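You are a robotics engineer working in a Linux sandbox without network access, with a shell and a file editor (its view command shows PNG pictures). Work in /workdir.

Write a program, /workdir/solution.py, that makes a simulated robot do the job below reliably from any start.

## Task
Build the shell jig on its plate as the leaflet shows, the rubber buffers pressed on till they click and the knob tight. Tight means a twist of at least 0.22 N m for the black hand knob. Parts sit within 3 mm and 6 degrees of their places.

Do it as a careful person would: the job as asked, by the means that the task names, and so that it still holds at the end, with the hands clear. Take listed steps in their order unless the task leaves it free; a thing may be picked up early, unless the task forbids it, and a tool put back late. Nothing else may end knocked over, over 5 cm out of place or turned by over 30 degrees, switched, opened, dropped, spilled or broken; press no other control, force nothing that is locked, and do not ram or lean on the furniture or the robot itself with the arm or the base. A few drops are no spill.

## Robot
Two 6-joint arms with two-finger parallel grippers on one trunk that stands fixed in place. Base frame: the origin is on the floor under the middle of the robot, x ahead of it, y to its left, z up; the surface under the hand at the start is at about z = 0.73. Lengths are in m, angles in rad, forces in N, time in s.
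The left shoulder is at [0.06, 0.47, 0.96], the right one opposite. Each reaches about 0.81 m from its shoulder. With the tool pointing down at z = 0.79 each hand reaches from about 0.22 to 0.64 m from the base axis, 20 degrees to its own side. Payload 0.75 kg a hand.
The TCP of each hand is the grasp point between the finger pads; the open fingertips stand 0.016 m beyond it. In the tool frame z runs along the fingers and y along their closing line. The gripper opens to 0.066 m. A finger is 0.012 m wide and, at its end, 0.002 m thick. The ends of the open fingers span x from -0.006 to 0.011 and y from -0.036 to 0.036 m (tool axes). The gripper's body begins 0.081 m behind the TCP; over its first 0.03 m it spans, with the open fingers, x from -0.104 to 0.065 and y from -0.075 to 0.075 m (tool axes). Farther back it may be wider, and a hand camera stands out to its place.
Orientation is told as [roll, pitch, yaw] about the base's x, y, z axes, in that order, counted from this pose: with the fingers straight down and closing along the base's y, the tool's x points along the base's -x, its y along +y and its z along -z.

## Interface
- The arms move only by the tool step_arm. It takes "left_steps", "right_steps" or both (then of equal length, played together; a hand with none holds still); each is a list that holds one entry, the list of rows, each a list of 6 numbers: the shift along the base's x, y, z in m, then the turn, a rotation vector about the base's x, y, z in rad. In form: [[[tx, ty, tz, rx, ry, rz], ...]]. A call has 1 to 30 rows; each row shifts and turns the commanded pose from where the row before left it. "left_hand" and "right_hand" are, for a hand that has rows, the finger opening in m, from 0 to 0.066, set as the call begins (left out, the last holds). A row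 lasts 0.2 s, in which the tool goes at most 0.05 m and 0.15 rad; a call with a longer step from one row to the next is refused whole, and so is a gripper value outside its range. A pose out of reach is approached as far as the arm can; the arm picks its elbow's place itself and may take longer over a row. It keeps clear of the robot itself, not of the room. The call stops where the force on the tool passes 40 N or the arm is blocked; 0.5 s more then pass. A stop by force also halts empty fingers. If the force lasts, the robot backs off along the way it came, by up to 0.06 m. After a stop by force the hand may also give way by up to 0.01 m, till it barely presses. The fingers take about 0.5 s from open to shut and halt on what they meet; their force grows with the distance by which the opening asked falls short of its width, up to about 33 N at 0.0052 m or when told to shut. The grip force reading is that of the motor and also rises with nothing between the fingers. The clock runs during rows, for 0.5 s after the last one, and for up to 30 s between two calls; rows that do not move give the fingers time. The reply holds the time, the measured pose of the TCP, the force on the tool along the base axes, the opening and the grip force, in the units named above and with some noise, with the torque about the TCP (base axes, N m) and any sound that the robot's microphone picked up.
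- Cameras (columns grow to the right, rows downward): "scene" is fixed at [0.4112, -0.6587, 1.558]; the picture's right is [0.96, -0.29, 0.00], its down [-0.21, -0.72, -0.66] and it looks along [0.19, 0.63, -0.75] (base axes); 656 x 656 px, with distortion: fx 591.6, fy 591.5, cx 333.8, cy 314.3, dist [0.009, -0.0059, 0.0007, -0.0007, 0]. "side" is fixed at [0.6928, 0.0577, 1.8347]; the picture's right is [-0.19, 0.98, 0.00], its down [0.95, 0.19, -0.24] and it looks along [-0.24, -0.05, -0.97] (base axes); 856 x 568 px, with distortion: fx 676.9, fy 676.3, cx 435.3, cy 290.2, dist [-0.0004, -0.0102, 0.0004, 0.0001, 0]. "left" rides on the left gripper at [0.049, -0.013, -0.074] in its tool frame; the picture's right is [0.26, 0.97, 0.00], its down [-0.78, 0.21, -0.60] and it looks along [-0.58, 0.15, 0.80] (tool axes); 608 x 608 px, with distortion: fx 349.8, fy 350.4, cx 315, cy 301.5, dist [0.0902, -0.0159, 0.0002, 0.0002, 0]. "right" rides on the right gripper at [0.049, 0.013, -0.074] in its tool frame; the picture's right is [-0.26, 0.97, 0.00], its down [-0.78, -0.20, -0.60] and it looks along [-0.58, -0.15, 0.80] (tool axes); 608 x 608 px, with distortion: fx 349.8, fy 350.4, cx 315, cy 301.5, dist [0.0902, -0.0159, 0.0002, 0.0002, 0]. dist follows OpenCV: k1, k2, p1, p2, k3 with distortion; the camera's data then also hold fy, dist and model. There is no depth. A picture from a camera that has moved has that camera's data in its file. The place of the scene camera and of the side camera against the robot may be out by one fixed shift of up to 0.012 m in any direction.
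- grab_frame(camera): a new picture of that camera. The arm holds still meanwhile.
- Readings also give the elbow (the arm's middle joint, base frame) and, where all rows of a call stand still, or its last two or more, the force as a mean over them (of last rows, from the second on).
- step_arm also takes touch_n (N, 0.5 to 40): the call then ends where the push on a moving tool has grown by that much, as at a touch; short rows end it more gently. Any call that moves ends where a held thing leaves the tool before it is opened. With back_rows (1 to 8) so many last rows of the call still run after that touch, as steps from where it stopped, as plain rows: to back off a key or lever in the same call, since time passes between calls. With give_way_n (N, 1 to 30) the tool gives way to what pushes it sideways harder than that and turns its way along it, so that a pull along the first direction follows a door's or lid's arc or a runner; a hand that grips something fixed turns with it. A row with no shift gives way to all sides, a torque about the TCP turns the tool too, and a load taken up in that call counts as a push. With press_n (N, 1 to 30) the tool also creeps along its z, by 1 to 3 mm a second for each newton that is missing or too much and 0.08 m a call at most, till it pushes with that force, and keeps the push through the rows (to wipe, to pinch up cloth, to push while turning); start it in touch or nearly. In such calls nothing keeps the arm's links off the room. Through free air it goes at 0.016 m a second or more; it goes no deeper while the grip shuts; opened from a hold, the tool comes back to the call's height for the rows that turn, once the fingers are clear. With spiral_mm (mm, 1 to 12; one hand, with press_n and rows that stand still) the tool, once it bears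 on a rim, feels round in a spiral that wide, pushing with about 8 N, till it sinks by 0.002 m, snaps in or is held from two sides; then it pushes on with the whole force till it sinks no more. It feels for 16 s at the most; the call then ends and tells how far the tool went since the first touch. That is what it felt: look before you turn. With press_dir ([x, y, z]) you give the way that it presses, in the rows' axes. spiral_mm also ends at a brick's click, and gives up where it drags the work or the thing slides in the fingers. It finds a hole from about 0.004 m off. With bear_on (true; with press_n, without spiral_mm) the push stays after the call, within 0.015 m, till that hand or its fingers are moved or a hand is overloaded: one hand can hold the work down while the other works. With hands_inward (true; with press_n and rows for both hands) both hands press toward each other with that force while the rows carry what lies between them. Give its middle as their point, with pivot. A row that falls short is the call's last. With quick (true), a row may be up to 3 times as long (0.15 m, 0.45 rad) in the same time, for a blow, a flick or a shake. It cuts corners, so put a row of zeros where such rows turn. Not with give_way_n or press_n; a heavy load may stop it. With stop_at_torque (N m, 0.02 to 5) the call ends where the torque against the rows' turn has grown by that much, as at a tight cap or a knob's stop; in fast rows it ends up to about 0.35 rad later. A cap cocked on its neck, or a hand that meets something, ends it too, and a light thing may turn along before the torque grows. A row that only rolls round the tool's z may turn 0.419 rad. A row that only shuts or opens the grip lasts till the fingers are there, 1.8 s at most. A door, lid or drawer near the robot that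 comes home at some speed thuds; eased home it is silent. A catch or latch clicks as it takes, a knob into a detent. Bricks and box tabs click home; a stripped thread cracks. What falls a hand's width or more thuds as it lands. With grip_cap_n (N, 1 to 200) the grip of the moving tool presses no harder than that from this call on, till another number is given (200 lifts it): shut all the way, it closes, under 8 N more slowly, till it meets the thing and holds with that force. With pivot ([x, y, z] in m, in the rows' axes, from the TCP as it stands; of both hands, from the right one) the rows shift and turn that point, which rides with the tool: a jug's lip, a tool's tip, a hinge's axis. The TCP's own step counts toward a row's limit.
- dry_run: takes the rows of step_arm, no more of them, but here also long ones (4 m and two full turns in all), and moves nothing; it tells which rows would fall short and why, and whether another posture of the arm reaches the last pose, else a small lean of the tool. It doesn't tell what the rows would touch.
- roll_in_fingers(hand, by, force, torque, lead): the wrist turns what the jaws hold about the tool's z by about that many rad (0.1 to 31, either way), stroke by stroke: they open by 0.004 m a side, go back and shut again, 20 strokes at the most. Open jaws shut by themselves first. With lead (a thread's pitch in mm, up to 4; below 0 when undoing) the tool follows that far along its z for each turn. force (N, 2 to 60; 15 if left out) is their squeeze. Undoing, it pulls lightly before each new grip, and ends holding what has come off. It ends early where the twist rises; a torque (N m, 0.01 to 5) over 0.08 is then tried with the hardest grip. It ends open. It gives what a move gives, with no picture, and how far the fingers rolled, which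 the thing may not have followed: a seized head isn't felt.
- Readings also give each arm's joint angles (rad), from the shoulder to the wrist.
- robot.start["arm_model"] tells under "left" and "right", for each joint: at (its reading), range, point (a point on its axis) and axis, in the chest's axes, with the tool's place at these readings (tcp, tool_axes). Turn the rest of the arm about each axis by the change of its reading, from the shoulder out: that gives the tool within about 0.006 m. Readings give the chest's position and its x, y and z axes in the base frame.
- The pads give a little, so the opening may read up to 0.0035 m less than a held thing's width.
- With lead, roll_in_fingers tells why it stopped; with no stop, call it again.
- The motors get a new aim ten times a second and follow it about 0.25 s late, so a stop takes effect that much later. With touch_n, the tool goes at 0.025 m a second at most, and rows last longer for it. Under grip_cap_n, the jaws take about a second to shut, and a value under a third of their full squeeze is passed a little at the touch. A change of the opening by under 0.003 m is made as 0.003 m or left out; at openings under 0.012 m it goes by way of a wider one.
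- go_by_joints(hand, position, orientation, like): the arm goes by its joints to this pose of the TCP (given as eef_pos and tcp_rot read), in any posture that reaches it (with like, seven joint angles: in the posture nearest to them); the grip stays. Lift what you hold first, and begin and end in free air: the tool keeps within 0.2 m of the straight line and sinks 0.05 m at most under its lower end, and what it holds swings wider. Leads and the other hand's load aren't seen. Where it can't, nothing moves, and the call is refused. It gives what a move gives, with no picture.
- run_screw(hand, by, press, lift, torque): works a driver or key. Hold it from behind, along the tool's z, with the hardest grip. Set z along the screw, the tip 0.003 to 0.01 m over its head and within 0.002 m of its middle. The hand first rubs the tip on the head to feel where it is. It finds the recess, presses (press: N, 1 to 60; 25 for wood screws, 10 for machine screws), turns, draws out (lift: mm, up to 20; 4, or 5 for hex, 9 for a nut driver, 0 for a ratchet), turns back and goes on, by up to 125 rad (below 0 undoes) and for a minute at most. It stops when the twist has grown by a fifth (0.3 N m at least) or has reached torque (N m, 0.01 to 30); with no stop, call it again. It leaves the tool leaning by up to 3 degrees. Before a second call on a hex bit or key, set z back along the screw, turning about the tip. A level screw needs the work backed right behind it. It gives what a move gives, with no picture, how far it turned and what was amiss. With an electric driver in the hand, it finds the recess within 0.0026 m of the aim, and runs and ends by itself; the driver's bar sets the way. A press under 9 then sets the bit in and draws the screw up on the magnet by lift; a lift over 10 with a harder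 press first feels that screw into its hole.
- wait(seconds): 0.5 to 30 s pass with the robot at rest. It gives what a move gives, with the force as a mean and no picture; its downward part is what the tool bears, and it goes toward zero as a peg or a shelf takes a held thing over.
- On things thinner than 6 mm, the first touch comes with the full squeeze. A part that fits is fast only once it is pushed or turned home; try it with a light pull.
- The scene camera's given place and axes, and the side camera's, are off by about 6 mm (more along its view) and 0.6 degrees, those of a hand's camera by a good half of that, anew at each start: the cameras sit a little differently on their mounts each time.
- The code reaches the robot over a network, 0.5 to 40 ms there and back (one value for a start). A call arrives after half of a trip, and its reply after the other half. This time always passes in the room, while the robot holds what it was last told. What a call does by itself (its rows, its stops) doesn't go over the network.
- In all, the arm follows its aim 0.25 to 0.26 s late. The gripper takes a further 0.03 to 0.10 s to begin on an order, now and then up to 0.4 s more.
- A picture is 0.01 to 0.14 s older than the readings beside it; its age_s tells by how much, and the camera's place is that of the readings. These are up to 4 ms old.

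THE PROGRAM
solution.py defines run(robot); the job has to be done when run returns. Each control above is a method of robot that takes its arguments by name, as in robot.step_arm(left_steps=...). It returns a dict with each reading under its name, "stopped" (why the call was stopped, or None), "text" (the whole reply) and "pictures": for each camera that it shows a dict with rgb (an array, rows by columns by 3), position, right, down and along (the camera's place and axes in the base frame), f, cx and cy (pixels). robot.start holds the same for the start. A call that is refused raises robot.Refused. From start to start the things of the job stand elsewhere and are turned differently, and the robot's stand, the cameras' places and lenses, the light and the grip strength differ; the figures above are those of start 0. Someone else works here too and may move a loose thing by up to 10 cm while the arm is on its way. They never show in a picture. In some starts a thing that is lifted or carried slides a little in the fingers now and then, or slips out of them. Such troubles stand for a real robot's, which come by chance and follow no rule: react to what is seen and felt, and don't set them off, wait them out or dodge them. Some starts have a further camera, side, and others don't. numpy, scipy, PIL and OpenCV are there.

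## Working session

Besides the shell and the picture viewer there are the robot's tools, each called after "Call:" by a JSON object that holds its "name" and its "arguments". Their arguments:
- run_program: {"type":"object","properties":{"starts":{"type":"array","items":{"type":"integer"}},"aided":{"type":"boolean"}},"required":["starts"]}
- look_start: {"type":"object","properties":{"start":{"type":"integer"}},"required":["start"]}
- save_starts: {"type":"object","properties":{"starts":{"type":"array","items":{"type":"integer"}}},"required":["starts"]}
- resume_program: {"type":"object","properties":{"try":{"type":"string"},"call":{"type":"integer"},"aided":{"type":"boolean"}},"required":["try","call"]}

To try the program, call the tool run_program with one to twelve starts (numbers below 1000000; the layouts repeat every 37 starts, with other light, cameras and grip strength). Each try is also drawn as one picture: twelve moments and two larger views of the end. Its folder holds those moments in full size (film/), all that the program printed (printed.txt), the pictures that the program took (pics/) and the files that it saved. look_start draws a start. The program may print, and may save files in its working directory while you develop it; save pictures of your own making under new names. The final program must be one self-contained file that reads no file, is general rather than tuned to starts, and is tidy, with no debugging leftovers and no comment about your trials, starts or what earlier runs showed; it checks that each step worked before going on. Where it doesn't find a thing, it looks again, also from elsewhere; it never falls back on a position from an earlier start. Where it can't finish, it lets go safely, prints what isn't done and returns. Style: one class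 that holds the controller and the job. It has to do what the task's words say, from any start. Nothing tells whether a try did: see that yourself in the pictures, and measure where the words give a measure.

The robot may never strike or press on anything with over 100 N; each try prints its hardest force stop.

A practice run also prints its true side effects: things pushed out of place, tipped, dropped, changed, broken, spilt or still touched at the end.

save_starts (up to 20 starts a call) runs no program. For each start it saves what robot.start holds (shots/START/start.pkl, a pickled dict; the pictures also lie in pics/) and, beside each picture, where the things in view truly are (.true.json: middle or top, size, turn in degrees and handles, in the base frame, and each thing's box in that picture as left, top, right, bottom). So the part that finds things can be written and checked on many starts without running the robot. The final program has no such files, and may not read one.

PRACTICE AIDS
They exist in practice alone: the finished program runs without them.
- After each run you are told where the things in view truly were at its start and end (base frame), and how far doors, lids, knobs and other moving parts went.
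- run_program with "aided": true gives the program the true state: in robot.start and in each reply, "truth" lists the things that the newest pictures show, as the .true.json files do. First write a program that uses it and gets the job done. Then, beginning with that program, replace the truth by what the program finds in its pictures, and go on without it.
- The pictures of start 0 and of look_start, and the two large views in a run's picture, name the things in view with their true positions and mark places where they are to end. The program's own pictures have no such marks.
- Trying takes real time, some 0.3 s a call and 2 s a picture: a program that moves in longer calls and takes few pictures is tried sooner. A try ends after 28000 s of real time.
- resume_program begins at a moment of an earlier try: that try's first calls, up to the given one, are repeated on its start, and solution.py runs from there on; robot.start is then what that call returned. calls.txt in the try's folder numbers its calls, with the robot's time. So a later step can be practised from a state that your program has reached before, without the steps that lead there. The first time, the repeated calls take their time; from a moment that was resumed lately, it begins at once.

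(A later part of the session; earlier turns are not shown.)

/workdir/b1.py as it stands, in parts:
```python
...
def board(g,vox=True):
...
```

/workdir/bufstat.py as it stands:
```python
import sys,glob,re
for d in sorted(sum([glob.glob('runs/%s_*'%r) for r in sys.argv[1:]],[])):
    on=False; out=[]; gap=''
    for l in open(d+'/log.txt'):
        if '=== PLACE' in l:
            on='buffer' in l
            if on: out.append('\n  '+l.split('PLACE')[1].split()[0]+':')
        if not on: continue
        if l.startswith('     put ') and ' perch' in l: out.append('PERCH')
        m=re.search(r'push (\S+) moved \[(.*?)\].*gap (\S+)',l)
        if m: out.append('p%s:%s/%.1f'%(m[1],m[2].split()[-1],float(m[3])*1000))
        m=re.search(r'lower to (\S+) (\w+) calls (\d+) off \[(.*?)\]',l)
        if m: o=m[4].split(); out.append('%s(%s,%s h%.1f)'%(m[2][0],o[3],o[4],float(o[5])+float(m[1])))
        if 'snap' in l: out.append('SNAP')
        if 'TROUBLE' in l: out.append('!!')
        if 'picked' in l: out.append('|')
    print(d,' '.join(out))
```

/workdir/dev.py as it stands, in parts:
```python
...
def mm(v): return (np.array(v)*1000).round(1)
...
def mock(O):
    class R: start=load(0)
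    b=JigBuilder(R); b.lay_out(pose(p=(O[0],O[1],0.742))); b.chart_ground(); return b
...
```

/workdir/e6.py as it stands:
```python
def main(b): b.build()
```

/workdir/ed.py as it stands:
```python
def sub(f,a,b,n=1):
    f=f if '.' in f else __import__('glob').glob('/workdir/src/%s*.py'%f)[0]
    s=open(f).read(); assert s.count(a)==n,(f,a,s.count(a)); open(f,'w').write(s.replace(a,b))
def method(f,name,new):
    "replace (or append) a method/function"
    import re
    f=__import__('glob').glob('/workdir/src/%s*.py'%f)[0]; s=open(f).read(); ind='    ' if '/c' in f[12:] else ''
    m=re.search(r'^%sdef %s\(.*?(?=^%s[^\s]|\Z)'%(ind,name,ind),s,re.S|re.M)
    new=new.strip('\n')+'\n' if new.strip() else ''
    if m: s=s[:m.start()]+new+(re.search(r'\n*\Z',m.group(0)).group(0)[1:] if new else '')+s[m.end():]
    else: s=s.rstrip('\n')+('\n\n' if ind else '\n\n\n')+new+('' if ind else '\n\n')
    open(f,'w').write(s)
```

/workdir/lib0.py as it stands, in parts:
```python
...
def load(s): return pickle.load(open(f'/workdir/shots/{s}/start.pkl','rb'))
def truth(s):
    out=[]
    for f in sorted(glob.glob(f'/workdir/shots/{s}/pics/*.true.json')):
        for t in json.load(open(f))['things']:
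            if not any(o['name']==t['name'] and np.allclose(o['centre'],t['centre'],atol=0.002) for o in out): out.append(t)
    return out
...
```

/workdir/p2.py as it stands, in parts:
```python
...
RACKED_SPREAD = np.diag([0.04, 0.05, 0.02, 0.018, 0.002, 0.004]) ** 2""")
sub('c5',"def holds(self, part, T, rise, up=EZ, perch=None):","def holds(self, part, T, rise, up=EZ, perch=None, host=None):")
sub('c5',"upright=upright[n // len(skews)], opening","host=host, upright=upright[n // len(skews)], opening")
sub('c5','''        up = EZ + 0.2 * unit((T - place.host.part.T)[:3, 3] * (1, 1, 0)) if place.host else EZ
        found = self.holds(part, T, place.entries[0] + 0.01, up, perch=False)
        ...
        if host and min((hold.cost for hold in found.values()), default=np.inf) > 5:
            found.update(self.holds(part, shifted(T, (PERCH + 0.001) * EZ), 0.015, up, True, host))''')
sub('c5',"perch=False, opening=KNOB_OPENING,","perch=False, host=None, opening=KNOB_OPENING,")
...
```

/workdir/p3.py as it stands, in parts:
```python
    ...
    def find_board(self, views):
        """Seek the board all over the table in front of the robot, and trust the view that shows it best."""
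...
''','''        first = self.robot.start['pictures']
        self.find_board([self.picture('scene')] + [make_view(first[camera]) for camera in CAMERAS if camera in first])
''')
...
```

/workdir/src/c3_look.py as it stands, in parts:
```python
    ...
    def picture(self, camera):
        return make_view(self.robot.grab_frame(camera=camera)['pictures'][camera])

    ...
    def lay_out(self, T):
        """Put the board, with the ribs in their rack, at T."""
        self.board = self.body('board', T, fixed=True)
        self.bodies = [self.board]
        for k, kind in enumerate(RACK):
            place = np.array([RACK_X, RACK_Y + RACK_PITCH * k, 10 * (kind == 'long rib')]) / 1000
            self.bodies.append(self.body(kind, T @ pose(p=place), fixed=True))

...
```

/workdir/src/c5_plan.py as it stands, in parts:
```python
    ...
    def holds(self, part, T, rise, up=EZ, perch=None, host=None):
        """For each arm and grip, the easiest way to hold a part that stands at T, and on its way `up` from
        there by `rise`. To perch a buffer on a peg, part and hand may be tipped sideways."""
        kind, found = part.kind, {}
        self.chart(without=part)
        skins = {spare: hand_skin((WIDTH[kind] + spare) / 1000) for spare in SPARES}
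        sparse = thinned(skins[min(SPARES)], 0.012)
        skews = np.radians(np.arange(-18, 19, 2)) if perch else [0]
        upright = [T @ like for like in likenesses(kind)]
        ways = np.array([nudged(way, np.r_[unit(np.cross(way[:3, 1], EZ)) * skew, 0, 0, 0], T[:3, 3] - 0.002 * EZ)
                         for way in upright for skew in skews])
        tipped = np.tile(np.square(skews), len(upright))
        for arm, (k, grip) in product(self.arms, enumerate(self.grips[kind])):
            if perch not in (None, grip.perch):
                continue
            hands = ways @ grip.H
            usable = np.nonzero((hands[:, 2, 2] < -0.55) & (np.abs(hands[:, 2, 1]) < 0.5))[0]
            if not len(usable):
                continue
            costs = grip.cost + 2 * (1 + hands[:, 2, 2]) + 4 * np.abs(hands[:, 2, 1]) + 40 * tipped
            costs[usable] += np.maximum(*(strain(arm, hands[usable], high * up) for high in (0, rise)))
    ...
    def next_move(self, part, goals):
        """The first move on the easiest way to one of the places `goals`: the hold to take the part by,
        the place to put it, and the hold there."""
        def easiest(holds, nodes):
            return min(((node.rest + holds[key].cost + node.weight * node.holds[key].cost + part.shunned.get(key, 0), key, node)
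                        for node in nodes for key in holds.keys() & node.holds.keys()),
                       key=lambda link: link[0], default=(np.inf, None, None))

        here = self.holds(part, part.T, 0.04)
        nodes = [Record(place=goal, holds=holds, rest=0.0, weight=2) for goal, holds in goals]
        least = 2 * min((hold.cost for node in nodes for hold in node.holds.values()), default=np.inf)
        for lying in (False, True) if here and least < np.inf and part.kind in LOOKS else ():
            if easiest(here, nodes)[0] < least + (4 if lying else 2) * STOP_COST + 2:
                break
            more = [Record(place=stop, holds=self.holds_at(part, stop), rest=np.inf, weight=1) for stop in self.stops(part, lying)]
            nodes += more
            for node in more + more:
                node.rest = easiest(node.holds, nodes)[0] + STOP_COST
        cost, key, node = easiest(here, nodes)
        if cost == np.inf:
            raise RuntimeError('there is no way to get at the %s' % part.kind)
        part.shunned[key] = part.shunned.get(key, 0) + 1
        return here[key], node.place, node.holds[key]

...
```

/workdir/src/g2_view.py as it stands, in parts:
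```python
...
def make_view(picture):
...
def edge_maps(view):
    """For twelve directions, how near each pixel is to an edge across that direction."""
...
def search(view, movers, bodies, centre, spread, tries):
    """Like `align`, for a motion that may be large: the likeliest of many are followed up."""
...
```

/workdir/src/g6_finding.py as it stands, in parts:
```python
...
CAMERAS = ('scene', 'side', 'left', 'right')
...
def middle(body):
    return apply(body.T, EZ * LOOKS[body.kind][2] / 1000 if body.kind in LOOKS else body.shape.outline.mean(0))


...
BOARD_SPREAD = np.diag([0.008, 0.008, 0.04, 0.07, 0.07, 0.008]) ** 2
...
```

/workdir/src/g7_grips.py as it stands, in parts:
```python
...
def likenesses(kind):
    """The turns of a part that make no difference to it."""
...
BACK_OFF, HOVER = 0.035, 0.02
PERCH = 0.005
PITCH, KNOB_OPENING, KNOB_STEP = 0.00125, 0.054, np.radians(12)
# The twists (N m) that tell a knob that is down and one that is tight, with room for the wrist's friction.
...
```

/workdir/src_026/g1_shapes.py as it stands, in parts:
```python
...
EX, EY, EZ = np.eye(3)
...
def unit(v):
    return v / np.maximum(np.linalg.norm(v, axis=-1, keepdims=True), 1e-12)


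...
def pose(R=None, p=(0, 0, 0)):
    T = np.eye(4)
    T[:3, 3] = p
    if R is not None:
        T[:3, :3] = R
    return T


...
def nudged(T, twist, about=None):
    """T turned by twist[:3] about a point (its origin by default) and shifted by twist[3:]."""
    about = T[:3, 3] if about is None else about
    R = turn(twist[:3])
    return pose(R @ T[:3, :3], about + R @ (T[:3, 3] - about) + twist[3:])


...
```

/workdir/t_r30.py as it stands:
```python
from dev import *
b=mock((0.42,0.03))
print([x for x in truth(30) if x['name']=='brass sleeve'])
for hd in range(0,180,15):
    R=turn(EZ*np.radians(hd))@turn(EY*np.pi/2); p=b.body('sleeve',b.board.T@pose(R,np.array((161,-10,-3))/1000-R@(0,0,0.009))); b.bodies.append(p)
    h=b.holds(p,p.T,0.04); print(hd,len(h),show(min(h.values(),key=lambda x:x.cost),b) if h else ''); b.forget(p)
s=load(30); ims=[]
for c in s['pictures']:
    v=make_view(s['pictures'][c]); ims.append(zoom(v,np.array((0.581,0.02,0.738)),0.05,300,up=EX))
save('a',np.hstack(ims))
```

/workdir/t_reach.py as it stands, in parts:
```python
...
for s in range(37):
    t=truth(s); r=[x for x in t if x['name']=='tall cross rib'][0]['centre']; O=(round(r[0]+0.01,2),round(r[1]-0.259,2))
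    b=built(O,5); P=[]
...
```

View /workdir/v/a.png

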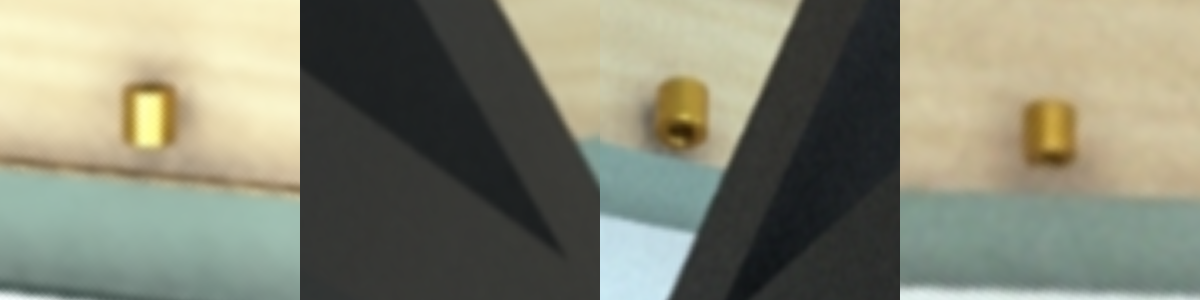

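```bash
cd /workdir && cat > p4.py <<'EOF'
from ed import *
sub('c5','''    def holds(self, part, T, rise, up=EZ, perch=None, host=None):
        """For each arm and grip, the easiest way to hold a part that stands at T, and on its way `up` from
        there by `rise`. To perch a buffer on a peg, part and hand may be tipped sideways."""''','''    def holds(self, part, T, rise, up=EZ, perch=None, host=None, skews=(0,)):
        """For each arm and grip, the easiest way to hold a part that stands at T, and on its way `up` from
        there by `rise`. Part and hand may be turned by one of the `skews`: sideways to perch a buffer
        on a peg, else about the vertical, as a lying part is when the fingers close on it."""''')
sub('c5','''        skews = np.radians(np.arange(-18, 19, 2)) if perch else [0]
        upright = [T @ like for like in likenesses(kind)]
        ways = np.array([nudged(way, np.r_[unit(np.cross(way[:3, 1], EZ)) * skew, 0, 0, 0], T[:3, 3] - 0.002 * EZ)
                         for way in upright for skew in skews])
''','''        upright = [T @ like for like in likenesses(kind)]
        about = T[:3, 3] - 0.002 * EZ if perch else middle(part)
        ways = np.array([nudged(way, np.r_[(unit(np.cross(way[:3, 1], EZ)) if perch else EZ) * skew, 0, 0, 0], about)
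                         for way in upright for skew in skews])
''')
sub('c5',"0.015, up, True, host))","0.015, up, True, host, PERCH_SKEWS))")
sub('c5',"here = self.holds(part, part.T, 0.04)","here = self.holds(part, part.T, 0.04, skews=LYING_SKEWS if abs(part.T[2, 2]) < 0.4 else (0,))")
sub('g7',"PERCH = 0.005\n","PERCH, PERCH_SKEWS, LYING_SKEWS = 0.005, np.radians(range(-18, 19, 2)), np.radians((0, -12, 12, -22, 22))\n")
EOF
python p4.py; sed -i 's/h=b.holds(p,p.T,0.04);/h=b.holds(p,p.T,0.04,skews=LYING_SKEWS);/; /^s=load/,$d' t_r30.py; python t_r30.py; cat > t_fb.py <<'EOF'
from dev import *
for s in (0,1,2,5,9,14,19,22,27,30):
    b=mock((0.5,0)); st=load(s); r=[x for x in truth(s) if x['name']=='tall cross rib'][0]['centre']; out=[]
    for c in CAMERAS:
        if c in st['pictures']:
            b.lay_out(pose(p=(0.48, 0.05, 0.742))); v=make_view(st['pictures'][c]); v.maps=edge_maps(v); f=search(v,b.bodies,b.bodies,b.board.T[:3,3],BOARD_SPREAD,30000); T=f.motion@b.board.T
            out.append('%s %.2f n%d %s'%(c,f.score,f.count,(mm(T[:2,3]-(r[0]+0.01,r[1]-0.259))).round().astype(int)))
    print(s,out,flush=True)
EOF
python t_fb.py
```

```text
[{'name': 'brass sleeve', 'centre': [0.581, 0.02, 0.738], 'size': [0.018, 0.018, 0.018], 'yaw': 90.0, 'tilt': 90, 'foot_top_z': [0.727, 0.75], 'box': [180, 307, 195, 326]}]
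0 20 left cost 7.1 pad [ 0.  0. 10.] lean 42 skew 0 cam under heading -12 open 30 q [-0.83  1.16  0.84  0.72  0.63 -1.1 ]
15 8 left cost 17.4 pad [ 0.  0. 10.] lean 37 skew -10 cam under heading 0 open 22 q [-0.79  1.14  0.85  0.47  0.6  -1.04]
30 0 
45 0 
60 0 
75 0 
90 0 
105 16 left cost 12.7 pad [ 0.  0. 10.] lean 36 skew -0 cam under heading -63 open 22 q [-0.63  1.16  0.8  -0.45  0.66  0.75]
120 16 left cost 9.8 pad [ 0.  0. 12.] lean 36 skew 0 cam under heading -60 open 25 q [-0.64  1.16  0.79 -0.4   0.64  0.66]
135 22 left cost 7.7 pad [ 0.  0. 12.] lean 36 skew 0 cam under heading -33 open 25 q [-0.74  1.13  0.86  0.19  0.54 -0.3 ]
150 22 left cost 6.0 pad [ 0.  0. 12.] lean 36 skew 0 cam under heading -30 open 25 q [-0.75  1.14  0.85  0.25  0.56 -0.4 ]
165 20 left cost 5.5 pad [ 0.  0. 12.] lean 42 skew 0 cam under heading -15 open 30 q [-0.82  1.15  0.87  0.69  0.58 -1.04]
0 ['scene 0.70 n1954 [ 2 -7]', 'side 0.72 n2456 [ 1 -6]', 'left 0.43 n2833 [-4 -4]', 'right 0.45 n1379 [-16  18]']
1 ['scene 0.72 n1993 [-1 -8]', 'side 0.58 n2615 [2 0]', 'left 0.46 n2764 [ -3 -22]', 'right 0.63 n702 [  7 -10]']
2 ['scene 0.70 n2244 [-24  -8]', 'side 0.54 n2395 [-8  2]', 'left 0.49 n2713 [21 11]', 'right 0.46 n1255 [-14  12]']
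5 ['scene 0.70 n1945 [ 3 -8]', 'side 0.47 n2056 [-6  4]', 'left 0.45 n2874 [ 11 -10]', 'right 0.52 n1473 [10  4]']
9 ['scene 0.70 n1786 [ 6 -1]', 'side 0.65 n2020 [ 3 13]', 'left 0.42 n2612 [-3  3]', 'right 0.43 n1597 [-7 12]']
14 ['scene 0.65 n2036 [ 7 -4]', 'side 0.68 n2266 [-2  0]', 'left 0.47 n2758 [0 0]', 'right 0.46 n1391 [-21  15]']
19 ['scene 0.71 n1975 [10  5]', 'side 0.54 n1941 [-1  5]', 'left 0.69 n2525 [10 -6]', 'right 0.56 n1511 [-10 -13]']
22 ['scene 0.71 n1936 [ -4 -14]', 'side 0.53 n2097 [6 5]', 'left 0.53 n2641 [12 14]', 'right 0.67 n1291 [-12   9]']
27 ['scene 0.67 n1866 [ 5 -6]', 'side 0.57 n2607 [ 3 -2]', 'left 0.52 n2458 [-6 -5]', 'right 0.47 n1222 [-8 -9]']
30 ['scene 0.72 n2072 [14 -2]', 'side 0.51 n2207 [4 1]', 'left 0.49 n2572 [13 22]', 'right 0.60 n1406 [16 -7]']
```

```bash
cd /workdir && python - <<'EOF'
from ed import *
sub('c8',"self.find_board([self.picture('scene')] + [make_view(first[camera]) for camera in CAMERAS if camera in first])","self.find_board([make_view(first[camera]) for camera in CAMERAS if camera in first] + [self.picture('scene')])")
EOF
./build.py e6.py
```

```text
2025 lines
```

Call:
{"name": "run_program", "arguments": {"starts": [149,157,150,178,172,162,183,159], "aided": true}}

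```text
start 149: the program ran to its end; ended at 1675 s after 632 calls; force stops 0; side effects: none; picture: runs/029_start149/film.png
truly, at the start (base frame, m): long rib middle [0.46, 0.418, 0.812], turned 0.0 degrees; long rib middle [0.46, 0.375, 0.812], turned 0.0 degrees; low cross rib middle [0.46, 0.332, 0.8], turned 0.0 degrees; tall cross rib middle [0.46, 0.289, 0.809], turned 0.0 degrees; low cross rib middle [0.46, 0.246, 0.8], turned 0.0 degrees; stop post middle [0.595, -0.02, 0.762], turned -17.0 degrees; heel pin middle [0.593, -0.168, 0.761], turned 39.0 degrees; brass sleeve middle [0.405, -0.352, 0.751], turned 179.0 degrees; clamp strap middle [0.312, -0.298, 0.748], turned 57.0 degrees; rubber buffer middle [0.465, -0.243, 0.75], turned -171.0 degrees; rubber buffer middle [0.56, -0.362, 0.75], turned 34.0 degrees; rubber buffer middle [0.544, -0.27, 0.75], turned 17.0 degrees; rubber buffer middle [0.375, -0.312, 0.75], turned 160.0 degrees; rubber buffer middle [0.314, -0.145, 0.75], turned -145.0 degrees; rubber buffer middle [0.356, -0.415, 0.738], turned 158.0 degrees; black hand knob middle [0.452, -0.389, 0.743], turned 39.0 degrees
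truly, at the end (base frame, m): long rib middle [0.447, 0.03, 0.817], turned -90.0 degrees; long rib middle [0.495, 0.03, 0.817], turned 90.0 degrees; low cross rib middle [0.471, 0.092, 0.815], turned 180.0 degrees; tall cross rib middle [0.471, 0.03, 0.824], turned 180.0 degrees; low cross rib middle [0.47, -0.032, 0.815], turned 0.0 degrees; stop post middle [0.471, 0.178, 0.767], turned 83.0 degrees; heel pin middle [0.47, -0.156, 0.766], turned 58.0 degrees; brass sleeve middle [0.47, -0.128, 0.766], turned -151.0 degrees; clamp strap middle [0.47, -0.131, 0.781], turned -90.0 degrees; rubber buffer middle [0.527, 0.092, 0.838], turned -63.0 degrees; rubber buffer middle [0.527, 0.03, 0.861], turned 96.0 degrees; rubber buffer middle [0.414, -0.032, 0.838], turned 42.0 degrees; rubber buffer middle [0.415, 0.092, 0.838], turned 54.0 degrees; rubber buffer middle [0.526, -0.032, 0.838], turned 15.0 degrees; rubber buffer middle [0.415, 0.031, 0.861], turned 58.0 degrees; black hand knob middle [0.47, -0.128, 0.799], turned 152.0 degrees
The jig is built and its knob is tight.
real 2826 s, of it robot 2172 s, calls 632, pictures 95, sim 1675 s MB 366

start 157: the program ran to its end; ended at 1814 s after 692 calls; force stops 0; side effects: none; picture: runs/029_start157/film.png
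truly, at the start (base frame, m): long rib middle [0.51, 0.418, 0.812], turned 0.0 degrees; long rib middle [0.51, 0.375, 0.812], turned 0.0 degrees; low cross rib middle [0.51, 0.332, 0.8], turned 0.0 degrees; tall cross rib middle [0.51, 0.289, 0.809], turned 0.0 degrees; low cross rib middle [0.51, 0.246, 0.8], turned 0.0 degrees; stop post middle [0.643, -0.413, 0.74], turned 0.0 degrees; heel pin middle [0.363, -0.349, 0.761], turned -97.0 degrees; brass sleeve middle [0.383, -0.19, 0.751], turned 105.0 degrees; clamp strap middle [0.357, -0.08, 0.748], turned -103.0 degrees; rubber buffer middle [0.565, -0.225, 0.75], turned -90.0 degrees; rubber buffer middle [0.312, -0.265, 0.738], turned -72.0 degrees; rubber buffer middle [0.482, -0.214, 0.75], turned 32.0 degrees; rubber buffer middle [0.314, -0.01, 0.738], turned -82.0 degrees; rubber buffer middle [0.548, -0.291, 0.75], turned 59.0 degrees; rubber buffer middle [0.563, -0.339, 0.75], turned -151.0 degrees; black hand knob middle [0.438, -0.28, 0.754], turned -54.0 degrees
truly, at the end (base frame, m): long rib middle [0.496, 0.03, 0.817], turned -90.0 degrees; long rib middle [0.544, 0.029, 0.817], turned -90.0 degrees; low cross rib middle [0.52, 0.092, 0.815], turned -1.0 degrees; tall cross rib middle [0.519, 0.029, 0.824], turned 0.0 degrees; low cross rib middle [0.52, -0.032, 0.815], turned 0.0 degrees; stop post middle [0.52, 0.177, 0.767], turned 71.0 degrees; heel pin middle [0.519, -0.157, 0.766], turned 54.0 degrees; clamp strap middle [0.52, -0.132, 0.781], turned -90.0 degrees; rubber buffer middle [0.464, -0.032, 0.838], turned -90.0 degrees; rubber buffer middle [0.576, 0.092, 0.838], turned 115.0 degrees; rubber buffer middle [0.575, 0.029, 0.861], turned -169.0 degrees; rubber buffer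 middle [0.464, 0.093, 0.838], turned 130.0 degrees; rubber buffer middle [0.463, 0.03, 0.861], turned -82.0 degrees; black hand knob middle [0.519, -0.129, 0.799], turned 66.0 degrees
The jig is built and its knob is tight.
real 3111 s, of it robot 2390 s, calls 692, pictures 103, sim 1814 s MB 350

start 150: the program ran to its end; ended at 1541 s after 536 calls; force stops 0; side effects: none; picture: runs/029_start150/film.png
truly, at the start (base frame, m): long rib middle [0.51, 0.468, 0.812], turned 0.0 degrees; long rib middle [0.51, 0.425, 0.812], turned 0.0 degrees; low cross rib middle [0.51, 0.382, 0.8], turned 0.0 degrees; tall cross rib middle [0.51, 0.339, 0.809], turned 0.0 degrees; low cross rib middle [0.51, 0.296, 0.8], turned 0.0 degrees; stop post middle [0.642, -0.335, 0.75], turned -169.0 degrees; heel pin middle [0.398, -0.13, 0.761], turned 144.0 degrees; brass sleeve middle [0.382, -0.003, 0.751], turned -132.0 degrees; clamp strap middle [0.375, -0.288, 0.748], turned 98.0 degrees; rubber buffer middle [0.452, -0.168, 0.75], turned -112.0 degrees; rubber buffer middle [0.654, 0.081, 0.75], turned -112.0 degrees; rubber buffer middle [0.524, -0.211, 0.75], turned 12.0 degrees; rubber buffer middle [0.347, -0.057, 0.75], turned 13.0 degrees; rubber buffer middle [0.383, -0.096, 0.75], turned -91.0 degrees; rubber buffer middle [0.582, -0.228, 0.75], turned 45.0 degrees; black hand knob middle [0.531, -0.299, 0.754], turned 18.0 degrees
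truly, at the end (base frame, m): long rib middle [0.496, 0.08, 0.817], turned -90.0 degrees; long rib middle [0.544, 0.08, 0.817], turned -90.0 degrees; low cross rib middle [0.519, 0.143, 0.815], turned -180.0 degrees; tall cross rib middle [0.52, 0.08, 0.824], turned 0.0 degrees; low cross rib middle [0.52, 0.018, 0.815], turned 0.0 degrees; stop post middle [0.642, -0.335, 0.75], turned -169.0 degrees; heel pin middle [0.398, -0.13, 0.761], turned 144.0 degrees; brass sleeve middle [0.382, -0.003, 0.751], turned -132.0 degrees; clamp strap middle [0.375, -0.288, 0.748], turned 98.0 degrees; rubber buffer middle [0.59, 0.048, 0.767], turned -9.0 degrees; rubber buffer middle [0.671, -0.025, 0.74], turned -3.0 degrees; rubber buffer middle [0.576, 0.019, 0.838], turned -32.0 degrees; rubber buffer middle [0.575, 0.143, 0.838], turned 91.0 degrees; rubber buffer middle [0.464, 0.018, 0.838], turned -46.0 degrees; rubber buffer middle [0.576, 0.08, 0.861], turned 102.0 degrees; black hand knob middle [0.531, -0.299, 0.754], turned 18.0 degrees
Trouble: the buffer is not in its place
Trouble: the left hand does not come to its place
Trouble: there is no way to get at the buffer
Trouble: there is no way to get at the buffer
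Trouble: there is no way to get at the buffer
Trouble: there is no way to get at the buffer
Trouble: there is no way to get at the buffer
Trouble: there is no way to get at the buffer
Gave up: there is no way to get at the buffer
Not done: buffer, buffer, post, sleeve, pin, strap, knob
real 2446 s, of it robot 1696 s, calls 536, pictures 116, sim 1541 s MB 358

start 178: the program ran to its end; ended at 1691 s after 646 calls; force stops 0; side effects: none; picture: runs/029_start178/film.png
truly, at the start (base frame, m): long rib middle [0.41, 0.418, 0.812], turned 0.0 degrees; long rib middle [0.41, 0.375, 0.812], turned 0.0 degrees; low cross rib middle [0.41, 0.332, 0.8], turned 0.0 degrees; tall cross rib middle [0.41, 0.289, 0.809], turned 0.0 degrees; low cross rib middle [0.41, 0.246, 0.8], turned 0.0 degrees; stop post middle [0.348, -0.315, 0.762], turned -163.0 degrees; heel pin middle [0.574, -0.236, 0.74], turned -59.0 degrees; brass sleeve middle [0.581, 0.02, 0.738], turned 90.0 degrees; clamp strap middle [0.282, -0.222, 0.748], turned 167.0 degrees; rubber buffer middle [0.282, -0.025, 0.75], turned -132.0 degrees; rubber buffer middle [0.548, -0.358, 0.75], turned -7.0 degrees; rubber buffer middle [0.326, -0.373, 0.75], turned 152.0 degrees; rubber buffer middle [0.262, -0.273, 0.75], turned -4.0 degrees; rubber buffer middle [0.492, -0.328, 0.75], turned -166.0 degrees; rubber buffer middle [0.416, -0.303, 0.75], turned 77.0 degrees; black hand knob middle [0.459, -0.214, 0.754], turned -72.0 degrees
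truly, at the end (base frame, m): long rib middle [0.395, 0.03, 0.817], turned -90.0 degrees; long rib middle [0.443, 0.029, 0.817], turned 90.0 degrees; low cross rib middle [0.42, 0.092, 0.815], turned 179.0 degrees; tall cross rib middle [0.419, 0.029, 0.824], turned 180.0 degrees; low cross rib middle [0.419, -0.033, 0.815], turned 179.0 degrees; stop post middle [0.42, 0.177, 0.767], turned -132.0 degrees; heel pin middle [0.419, -0.156, 0.766], turned -93.0 degrees; brass sleeve middle [0.419, -0.129, 0.766], turned 134.0 degrees; clamp strap middle [0.419, -0.132, 0.781], turned -91.0 degrees; rubber buffer middle [0.475, -0.033, 0.838], turned 122.0 degrees; rubber buffer middle [0.364, 0.092, 0.838], turned -42.0 degrees; rubber buffer middle [0.476, 0.091, 0.838], turned -116.0 degrees; rubber buffer middle [0.363, 0.029, 0.861], turned 150.0 degrees; rubber buffer middle [0.363, -0.032, 0.838], turned -151.0 degrees; rubber buffer middle [0.475, 0.029, 0.861], turned 177.0 degrees; black hand knob middle [0.419, -0.128, 0.799], turned 19.0 degrees
Trouble: no clear way for the right arm
The jig is built and its knob is tight.
real 2913 s, of it robot 2198 s, calls 646, pictures 99, sim 1691 s MB 358

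start 172: the program ran to its end; ended at 615 s after 185 calls; force stops 0; side effects: none; picture: runs/029_start172/film.png
truly, at the start (base frame, m): long rib middle [0.41, 0.418, 0.812], turned 0.0 degrees; long rib middle [0.41, 0.375, 0.812], turned 0.0 degrees; low cross rib middle [0.41, 0.332, 0.8], turned 0.0 degrees; tall cross rib middle [0.41, 0.289, 0.809], turned 0.0 degrees; low cross rib middle [0.41, 0.246, 0.8], turned 0.0 degrees; stop post middle [0.463, -0.388, 0.75], turned -86.0 degrees; heel pin middle [0.388, -0.272, 0.761], turned -47.0 degrees; brass sleeve middle [0.545, -0.148, 0.751], turned 144.0 degrees; clamp strap middle [0.257, -0.3, 0.748], turned -107.0 degrees; rubber buffer middle [0.571, 0.005, 0.738], turned -87.0 degrees; rubber buffer middle [0.32, -0.208, 0.75], turned 9.0 degrees; rubber buffer middle [0.325, -0.361, 0.75], turned 79.0 degrees; rubber buffer middle [0.287, -0.365, 0.75], turned -124.0 degrees; rubber buffer middle [0.5, -0.366, 0.75], turned -65.0 degrees; rubber buffer middle [0.486, -0.288, 0.75], turned -24.0 degrees; black hand knob middle [0.427, -0.329, 0.754], turned -86.0 degrees
truly, at the end (base frame, m): long rib middle [0.395, 0.03, 0.817], turned -90.0 degrees; long rib middle [0.444, 0.031, 0.817], turned 90.0 degrees; low cross rib middle [0.41, 0.332, 0.8], turned 0.0 degrees; tall cross rib middle [0.42, 0.031, 0.824], turned -180.0 degrees; low cross rib middle [0.421, 0.17, 0.8], turned -100.0 degrees; stop post middle [0.463, -0.388, 0.75], turned -86.0 degrees; heel pin middle [0.388, -0.272, 0.761], turned -47.0 degrees; brass sleeve middle [0.545, -0.148, 0.751], turned 144.0 degrees; clamp strap middle [0.257, -0.3, 0.748], turned -107.0 degrees; rubber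 buffer middle [0.28, -0.01, 0.75], turned 167.0 degrees; rubber buffer middle [0.32, -0.208, 0.75], turned 9.0 degrees; rubber buffer middle [0.325, -0.361, 0.75], turned 79.0 degrees; rubber buffer middle [0.287, -0.365, 0.75], turned -124.0 degrees; rubber buffer middle [0.5, -0.366, 0.75], turned -65.0 degrees; rubber buffer middle [0.486, -0.288, 0.75], turned -24.0 degrees; black hand knob middle [0.427, -0.329, 0.754], turned -86.0 degrees
Trouble: the left arm was stopped: stopped in row 23 (left hand): the held thing left the tool; the commanded pose is now the measured one
Trouble: the low rib is not in the rack
Trouble: the low rib is not in the rack
Trouble: the low rib is not in the rack
Trouble: the low rib is not in the rack
Gave up: the low rib is not in the rack
Not done: low rib, low rib, buffer, buffer, buffer, buffer, buffer, buffer, post, sleeve, pin, strap, knob
real 1098 s, of it robot 583 s, calls 185, pictures 47, sim 615 s MB 333

start 162: the program ran to its end; ended at 1831 s after 675 calls; force stops 0; side effects: none; picture: runs/029_start162/film.png
truly, at the start (base frame, m): long rib middle [0.51, 0.468, 0.812], turned 0.0 degrees; long rib middle [0.51, 0.425, 0.812], turned 0.0 degrees; low cross rib middle [0.51, 0.382, 0.8], turned 0.0 degrees; tall cross rib middle [0.51, 0.339, 0.809], turned 0.0 degrees; low cross rib middle [0.51, 0.296, 0.8], turned 0.0 degrees; stop post middle [0.61, -0.14, 0.757], turned -109.0 degrees; heel pin middle [0.369, -0.135, 0.761], turned -108.0 degrees; brass sleeve middle [0.445, -0.323, 0.751], turned 117.0 degrees; clamp strap middle [0.383, -0.275, 0.748], turned -103.0 degrees; rubber buffer middle [0.536, -0.179, 0.75], turned 57.0 degrees; rubber buffer middle [0.437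, -0.273, 0.75], turned -89.0 degrees; rubber buffer middle [0.584, -0.264, 0.75], turned -99.0 degrees; rubber buffer middle [0.387, 0.019, 0.75], turned 119.0 degrees; rubber buffer middle [0.374, -0.203, 0.75], turned 82.0 degrees; rubber buffer middle [0.431, -0.207, 0.75], turned -109.0 degrees; black hand knob middle [0.498, -0.295, 0.754], turned -145.0 degrees
truly, at the end (base frame, m): long rib middle [0.497, 0.08, 0.817], turned -90.0 degrees; long rib middle [0.545, 0.08, 0.817], turned -90.0 degrees; low cross rib middle [0.521, 0.142, 0.815], turned 0.0 degrees; tall cross rib middle [0.521, 0.079, 0.824], turned 0.0 degrees; low cross rib middle [0.521, 0.018, 0.815], turned 0.0 degrees; stop post middle [0.61, -0.142, 0.757], turned -110.0 degrees; heel pin middle [0.369, -0.135, 0.761], turned -108.0 degrees; brass sleeve middle [0.445, -0.323, 0.751], turned 117.0 degrees; clamp strap middle [0.383, -0.275, 0.748], turned -103.0 degrees; rubber buffer middle [0.671, 0.018, 0.738], turned 72.0 degrees; rubber buffer middle [0.465, 0.079, 0.861], turned -31.0 degrees; rubber buffer middle [0.577, 0.08, 0.861], turned -14.0 degrees; rubber buffer middle [0.577, 0.018, 0.838], turned 131.0 degrees; rubber buffer middle [0.577, 0.142, 0.838], turned -174.0 degrees; rubber buffer middle [0.465, 0.018, 0.838], turned -29.0 degrees; black hand knob middle [0.498, -0.295, 0.754], turned -145.0 degrees
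Trouble: the buffer is not in its place
Trouble: the right hand does not come to its place
Trouble: the buffer is not in its place
Trouble: the buffer is not to be seen in the hand
Trouble: there is no way to get at the buffer
Trouble: there is no way to get at the buffer
Trouble: there is no way to get at the buffer
Trouble: there is no way to get at the buffer
Trouble: there is no way to get at the buffer
Gave up: there is no way to get at the buffer
Not done: buffer, post, sleeve, pin, strap, knob
real 3098 s, of it robot 2321 s, calls 675, pictures 132, sim 1831 s MB 369

start 183: the program ran to its end; ended at 1674 s after 639 calls; force stops 0; side effects: none; picture: runs/029_start183/film.png
truly, at the start (base frame, m): long rib middle [0.51, 0.418, 0.812], turned 0.0 degrees; long rib middle [0.51, 0.375, 0.812], turned 0.0 degrees; low cross rib middle [0.51, 0.332, 0.8], turned 0.0 degrees; tall cross rib middle [0.51, 0.289, 0.809], turned 0.0 degrees; low cross rib middle [0.51, 0.246, 0.8], turned 0.0 degrees; stop post middle [0.581, -0.331, 0.762], turned 153.0 degrees; heel pin middle [0.495, -0.257, 0.761], turned 71.0 degrees; brass sleeve middle [0.556, -0.205, 0.751], turned -135.0 degrees; clamp strap middle [0.435, -0.313, 0.748], turned 34.0 degrees; rubber buffer middle [0.617, -0.199, 0.75], turned -17.0 degrees; rubber buffer middle [0.359, -0.252, 0.75], turned -109.0 degrees; rubber buffer middle [0.346, -0.145, 0.75], turned -115.0 degrees; rubber buffer middle [0.366, -0.347, 0.75], turned -175.0 degrees; rubber buffer middle [0.446, -0.386, 0.742], turned 16.0 degrees; rubber buffer middle [0.636, -0.401, 0.738], turned 142.0 degrees; black hand knob middle [0.506, -0.344, 0.754], turned -5.0 degrees
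truly, at the end (base frame, m): long rib middle [0.497, 0.031, 0.817], turned -90.0 degrees; long rib middle [0.545, 0.03, 0.817], turned -90.0 degrees; low cross rib middle [0.521, 0.092, 0.815], turned 0.0 degrees; tall cross rib middle [0.521, 0.03, 0.824], turned 0.0 degrees; low cross rib middle [0.521, -0.032, 0.815], turned -1.0 degrees; stop post middle [0.521, 0.178, 0.767], turned -145.0 degrees; heel pin middle [0.521, -0.156, 0.766], turned 103.0 degrees; brass sleeve middle [0.521, -0.127, 0.766], turned -128.0 degrees; clamp strap middle [0.52, -0.131, 0.781], turned -90.0 degrees; rubber buffer middle [0.465, 0.093, 0.838], turned -79.0 degrees; rubber buffer middle [0.577, 0.03, 0.861], turned -6.0 degrees; rubber buffer middle [0.577, -0.032, 0.838], turned -45.0 degrees; rubber buffer middle [0.465, 0.03, 0.861], turned -58.0 degrees; rubber buffer middle [0.465, -0.031, 0.838], turned -54.0 degrees; rubber buffer middle [0.577, 0.092, 0.838], turned 33.0 degrees; black hand knob middle [0.52, -0.128, 0.799], turned 55.0 degrees
The jig is built and its knob is tight.
real 2902 s, of it robot 2237 s, calls 639, pictures 98, sim 1674 s MB 349

start 159: the program ran to its end; ended at 1945 s after 737 calls; force stops 0; side effects: none; picture: runs/029_start159/film.png
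truly, at the start (base frame, m): long rib middle [0.51, 0.418, 0.812], turned 0.0 degrees; long rib middle [0.51, 0.375, 0.812], turned 0.0 degrees; low cross rib middle [0.51, 0.332, 0.8], turned 0.0 degrees; tall cross rib middle [0.51, 0.289, 0.809], turned 0.0 degrees; low cross rib middle [0.51, 0.246, 0.8], turned 0.0 degrees; stop post middle [0.55, -0.302, 0.762], turned 39.0 degrees; heel pin middle [0.675, -0.318, 0.74], turned -91.0 degrees; brass sleeve middle [0.371, -0.02, 0.751], turned 98.0 degrees; clamp strap middle [0.38, -0.362, 0.748], turned -99.0 degrees; rubber buffer middle [0.496, -0.209, 0.75], turned -23.0 degrees; rubber buffer middle [0.425, -0.391, 0.74], turned 12.0 degrees; rubber buffer middle [0.599, -0.364, 0.75], turned 70.0 degrees; rubber buffer middle [0.383, 0.084, 0.75], turned -122.0 degrees; rubber buffer middle [0.65, -0.114, 0.75], turned -178.0 degrees; rubber buffer middle [0.352, -0.092, 0.75], turned 92.0 degrees; black hand knob middle [0.346, -0.154, 0.754], turned 7.0 degrees
truly, at the end (base frame, m): long rib middle [0.496, 0.03, 0.817], turned -90.0 degrees; long rib middle [0.544, 0.03, 0.817], turned -90.0 degrees; low cross rib middle [0.52, 0.092, 0.815], turned 0.0 degrees; tall cross rib middle [0.52, 0.03, 0.824], turned 0.0 degrees; low cross rib middle [0.52, -0.032, 0.815], turned 0.0 degrees; stop post middle [0.52, 0.178, 0.767], turned 100.0 degrees; heel pin middle [0.52, -0.156, 0.766], turned 158.0 degrees; brass sleeve middle [0.52, -0.128, 0.766], turned 76.0 degrees; clamp strap middle [0.52, -0.132, 0.781], turned -91.0 degrees; rubber buffer middle [0.576, -0.032, 0.838], turned -90.0 degrees; rubber buffer middle [0.464, 0.092, 0.838], turned -124.0 degrees; rubber buffer middle [0.576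, 0.093, 0.838], turned 159.0 degrees; rubber buffer middle [0.576, 0.03, 0.861], turned -150.0 degrees; rubber buffer middle [0.464, 0.03, 0.861], turned -39.0 degrees; rubber buffer middle [0.464, -0.032, 0.838], turned 41.0 degrees; black hand knob middle [0.52, -0.128, 0.799], turned 44.0 degrees
Trouble: the buffer is no longer where it was
Trouble: the buffer is not in its place
The jig is built and its knob is tight.
real 3240 s, of it robot 2453 s, calls 737, pictures 125, sim 1945 s MB 358
```

```bash
cd /workdir; python bufstat.py 029 | cut -c1-250 | grep -A9 'start150\|start162\|start159' ; awk '/PLACE 5/{f=1} f' runs/029_start150/log.txt | grep -v 'look \|arrive\|push' | cut -c1-200 | head -70
```

```text
runs/029_start150 
  5: PERCH | p1.25:-0.3/16.3 p2.5:-0.1/16.3 F(2.9,-1.8 h2.7) p3.0:0.0/16.3 p6:-0.1/16.3 F(2.9,-2.9 h2.5) p1.25:-1.4/16.3 T(2.7,-2.8 h1.7) !! 
  5: | p1.0:-0.3/16.3 p2:-0.1/16.3 T(1.5,1.1 h-0.1) PERCH | !! 
  5: !! 
  5: PERCH | T(0.5,1.1 h1.3) p3:-0.5/0.0 SNAP p7:-1.4/0.0 
  6: | p1.0:-0.1/16.7 p2:-0.1/16.7 F(2.3,1.8 h0.4) PERCH | T(0.5,0.2 h-2.6) p3:-0.8/0.0 SNAP p7:-1.1/0.0 
  7: PERCH | p1.25:-0.2/16.3 p2.5:-5.7/18.2 T(-0.4,0.6 h-2.5) p3:-0.8/0.0 SNAP p7:-1.4/0.0 
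  8: | T(-0.2,-0.3 h3.5) p2.5:-0.1/18.2 SNAP p5:-1.4/18.2 F(0.8,-0.9 h0.1) 
  9: !! 
  9: !! 
--
runs/029_start159 
  5: PERCH | p1.25:-1.7/16.9 p2.5:-0.3/16.9 F(3.4,0.5 h3.3) p3.0:-3.2/18.7 T(2.1,0.9 h-0.2) p3:-0.6/0.0 SNAP p7:-1.0/0.0 
  6: PERCH | T(-0.2,-0.1 h0.7) p3:-0.5/0.0 SNAP p7:-1.2/0.0 
  7: | !! 
  7: | p1.0:-0.5/17.3 T(0.7,-0.2 h-0.4) PERCH | T(0.5,-1.5 h2.3) p3:-0.7/0.0 SNAP p7:-1.0/0.0 
  8: | p1.25:0.2/16.9 p2.5:-6.9/16.9 F(-0.9,-0.7 h7.6) T(-0.5,-0.8 h5.4) p2.5:-0.3/18.7 SNAP p5:-1.1/18.7 F(0.7,-0.1 h1.1) 
  9: | p1.25:-5.3/19.1 p2.5:-0.1/19.1 F(-2.7,1.4 h10.2) p2.5:-0.0/19.1 p5:-0.8/19.1 F(-1.6,4.6 h9.6) p8:-1.7/19.1 p11:-15.9/16.9 !! 
  9: | p1.25:-6.6/17.3 T(-0.9,0.3 h1.9) p2.5:-0.1/18.7 SNAP p5:-1.1/18.4 T(-0.3,-0.1 h0.0) 
  10: | T(-1.2,0.2 h-0.4) | p1.25:-0.8/18.7 p2.5:-6.6/18.7 T(0.0,0.8 h5.5) p2.5:-0.3/18.7 SNAP p5:-1.1/18.7 F(0.8,-0.3 h3.8)
runs/029_start162 
  5: PERCH | p1.25:-0.0/16.7 p2.5:-0.0/16.7 F(2.2,-2.2 h5.2) p1.25:-0.4/16.5 p2.5:0.1/16.7 F(3.3,-2.6 h4.0) p3.0:-0.5/16.5 p6:-0.0/16.7 F(3.6,-2.4 h3.5) p1.25:-0.4/16.7 p2.5:-0.3/16.7 F(3.6,-2.5 h2.6) p3.0:-0.1/16.7 p6:-0.2/16.7 T(4.2,-2.8 h2.3) !! 
  5: PERCH | !! 
  5: | p1.0:-0.2/16.5 p2:-0.2/16.5 F(1.3,0.6 h0.2) PERCH | p1.25:0.2/16.2 p2.5:-0.2/16.2 F(4.7,-3.4 h12.5) p1.25:0.2/16.2 p2.5:-0.1/16.2 F(4.6,-1.9 h12.5) p1.25:0.2/16.2 p2.5:-0.0/16.2 F(4.4,-3.6 h12.5) SNAP p1.25:0.0/16.2 p2.5:0.1/16.2 F(4.2,-0.6 h1
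  6: | p1.0:0.0/16.4 p2:0.0/16.4 F(-0.8,-0.8 h0.5) PERCH | T(0.1,0.2 h2.4) p3:-0.5/0.0 SNAP p7:-1.4/0.0 
  7: | p1.0:-1.0/16.2 p2:0.0/16.2 F(0.6,1.1 h1.1) | p1.25:-0.7/16.7 p2.5:-5.7/18.8 T(-1.2,0.6 h2.1) p2.5:0.0/18.8 SNAP p5:-1.1/18.8 F(-1.7,1.7 h0.3) 
  8: | p1.25:0.0/16.2 p2.5:-0.1/16.4 F(0.7,1.1 h8.6) p3.0:0.1/16.2 SNAP p6:-8.3/18.8 T(-0.7,-0.9 h0.2) p2.5:0.1/18.9 p5:-0.1/18.9 F(-0.5,-1.1 h0.0) 
  9: | p1.25:0.1/18.6 p2.5:0.0/18.6 F(-0.4,4.2 h10.4) p2.5:-0.0/18.6 p5:-0.3/18.6 F(-0.3,6.4 h9.9) p8:-0.4/18.8 p11:-4.8/17.6 !! 
  9: | !! 
  9: | T(-0.8,1.6 h-0.7) | T(0.6,-0.1 h5.6) p2.5:-0.2/18.8 SNAP p5:-0.9/18.8 F(0.5,-0.4 h0.4) 
[175 954s] === PLACE 5 buffer
[179 973s] examine True buffer [-142.6 -9.1 8.4] tilt 0 rests True TRUE [-142.0 -9.0 8.0] tilt 0
[179 993s] PLAN 12s buffer [-142.6 -9.1 8.4] tilt 0 
     take left cost 3.9 pad [1.3 0.0 14.7] rel 28 lean 28 skew -0 cam under open 32 q [-1.11  0.74  1.57  0.72  0.76 -1.82] 
     put  left cost 13.0 pad [1.3 0.0 14.7] rel 28 lean 28 skew -2 cam under open 32 q [-0.78  1.06  0.58  0.19  1.   -0.48] perch at [55.9 -62.0 92.3] tilt 2
[182 1007s]   follow True [0.1 -0.6 -0.8 0.2 0.2 -0.2] buffer [-142.3 -8.9 8.2] tilt 0 TRUE [-142.0 -9.0 8.0] tilt 0
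[186 1015s] picked buffer gap 0.0167
[189 1029s]   held 0.58 grip [0.7 -12.1 -0.0 -0.8 0.1 0.8] buffer [63.1 -58.7 119.5] tilt 2 TRUE [62.0 -58.0 119.0] tilt 3
[189 1029s]   peg moved [0.3 0.1 0.1]
[197 1061s]   lower to 0.0 False calls 3 off [-36.6 -20.4 5.1 2.9 -1.8 2.7]
[200 1070s]   lower to 0.0 False calls 3 off [-46.8 -29.4 -4.7 2.9 -2.9 2.5]
[202 1076s]   held 0.56 grip [-2.7 98.5 1.7 -0.9 0.4 1.5] buffer [63.1 -64.5 119.6] tilt 5 TRUE [61.0 -64.0 120.0] tilt 12
[202 1077s]   peg moved [0.1 -0.2 0.1]
[206 1088s]   lower to 0.0 True calls 2 off [23.4 59.7 -2.4 2.7 -2.8 1.7]
[211 1096s]   follow False [0.0 0.0 0.0 0.0 0.0 0.0] buffer [56.3 -62.2 97.0] tilt 1 TRUE [60.0 -64.0 100.0] tilt 39
[216 1110s]   follow True [125.4 210.6 28.2 4.5 2.2 0.6] buffer [62.6 -61.0 97.3] tilt 14 TRUE [60.0 -64.0 100.0] tilt 39
[216 1110s] !!! TROUBLE the buffer is not in its place ['fill', 'fill', 'sits', 'sits']
[218 1111s] recovered
[218 1111s] === PLACE 5 buffer
[218 1111s] seek ['buffer']
[257 1283s] sought; missing ['buffer']
      buffer [-137.1 -176.0 8.5] tilt 0 0.69
      buffer [-172.8 -137.3 8.5] tilt 0 0.70
      buffer [4.0 -291.6 8.5] tilt 0 0.70
      buffer [-67.8 -248.4 8.5] tilt 0 0.70
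      buffer [61.9 -308.5 8.4] tilt 0 0.61
[259 1307s] examine True buffer [-67.4 -248.3 8.4] tilt 0 rests True TRUE [-68.0 -248.0 8.0] tilt 0
[259 1321s] PLAN 11s buffer [-67.4 -248.3 8.4] tilt 0 
     take right cost 2.1 pad [0.0 0.0 10.0] rel 27 lean 27 skew 0 cam under open 32 q [ 0.82  0.75  1.54 -0.55  0.91  1.84] 
     put  right cost 1.8 pad [0.0 0.0 10.0] rel 27 lean 27 skew 0 cam under open 32 q [ 1.01  0.91  1.19  0.07  0.56 -0.03] at [-140.0 -10.0 0.0] tilt 0
[262 1354s]   follow True [-0.4 -0.4 0.2 -0.4 -0.3 -0.2] buffer [-67.8 -248.6 8.2] tilt 0 TRUE [-68.0 -248.0 8.0] tilt 0
[266 1365s] picked buffer gap 0.0163
[269 1390s]   held 0.67 grip [-1.7 -8.6 0.7 -0.6 -0.2 -0.0] buffer [-140.2 -11.4 28.1] tilt 0 TRUE [-140.0 -11.0 28.0] tilt 0
[273 1404s]   lower to -1.0 True calls 3 off [2.5 -0.9 1.6 1.5 1.1 0.9]
[277 1414s]   follow True [0.5 -0.3 -0.4 -0.6 -0.4 -0.1] buffer [-138.9 -8.9 8.4] tilt 0 TRUE [-139.0 -9.0 8.0] tilt 0
[277 1417s] PLAN 4s buffer [-138.9 -8.9 8.4] tilt 0 
     take left cost 3.9 pad [1.3 0.0 14.7] rel 28 lean 28 skew 0 cam under open 32 q [-1.1   0.74  1.55  0.71  0.77 -1.82] 
     put  left cost 11.2 pad [1.3 0.0 14.7] rel 28 lean 28 skew -2 cam under open 32 q [-0.78  1.07  0.56  0.19  1.01 -0.47] perch at [56.3 -62.0 92.5] tilt 2
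[281 1439s]   follow True [0.1 -0.6 0.4 0.1 -0.0 -0.2] buffer [-138.8 -9.0 8.2] tilt 0 TRUE [-139.0 -9.0 8.0] tilt 0
[286 1455s] picked buffer gap 0.0163
[289 1470s]   held 0.46 grip [0.4 -8.3 0.1 -0.4 0.1 0.9] buffer [63.4 -61.7 123.0] tilt 2 TRUE [63.0 -61.0 123.0] tilt 2
[289 1470s]   peg moved [-0.1 -0.0 -0.1]
   SOUND 295 heard: thud
   SOUND 304 heard: thud
[307 1563s] recovered
[307 1563s] === PLACE 5 buffer
[307 1563s] seek ['buffer']
[346 1742s] sought; missing ['buffer']
      buffer [148.8 -108.4 1.0] tilt 52 0.66
      buffer [-136.6 -176.2 8.5] tilt 0 0.69
      buffer [-172.9 -137.5 8.5] tilt 0 0.70
      buffer [4.0 -291.6 8.5] tilt 0 0.70
      buffer [61.9 -308.5 8.4] tilt 0 0.61
[351 1762s] examine True buffer [145.9 -114.0 4.7] tilt 43 rests False TRUE [151.0 -105.0 -2.0] tilt 90
[351 1765s] !!! TROUBLE there is no way to get at the buffer ['fill', 'fill', 'bring', 'carry', 'next_move', 'next_move']
[353 1770s] recovered
[353 1770s] === PLACE 5 buffer
[355 1777s] examine True buffer [4.1 -291.7 8.4] tilt 0 rests True TRUE [4.0 -291.0 8.0] tilt 0
[355 1803s] PLAN 21s buffer [4.1 -291.7 8.4] tilt 0 
     take right cost 7.6 pad [1.3 -0.7 14.7] rel 30 lean 30 skew 12 cam under open 32 q [ 0.32  0.73  1.57  0.81  0.66 -1.15] 
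     put  right cost 13.4 pad [1.3 -0.7 14.7] rel 30 lean 38 skew 27 cam under open 32 q [0.73 1.   0.75 0.   0.74 0.89] perch at [56.2 -62.6 92.4] tilt 15
[358 1823s]   follow True [0.5 -0.1 1.5 1.1 0.7 -0.2] buffer [5.2 -291.0 8.3] tilt 0 TRUE [4.0 -291.0 8.0] tilt 0
[362 1834s] picked buffer gap 0.0194
[365 1847s]   held 0.62 grip [-111.2 -24.2 0.6 0.0 0.1 -2.2] buffer [58.7 -64.0 121.9] tilt 20 TRUE [60.0 -63.0 120.0] tilt 20
[365 1847s]   peg moved [-0.1 0.1 -0.2]
[368 1860s]   lower to 0.0 True calls 1 off [110.8 -56.1 37.1 0.5 1.1 1.3]
[373 1870s]   follow True [0.2 0.2 0.0 -0.1 0.3 -0.1] buffer [56.0 -61.8 96.7] tilt 0 TRUE [55.0 -61.0 97.0] tilt 0
[373 1870s]   sits True [0.3 1.9 8.6]
[376 1876s]   follow True [0.6 -0.4 0.0 0.1 -0.1 -0.0] buffer [56.1 -61.9 96.7] tilt 1 TRUE [55.0 -61.0 97.0] tilt 0
   SOUND 382 heard: snap
```

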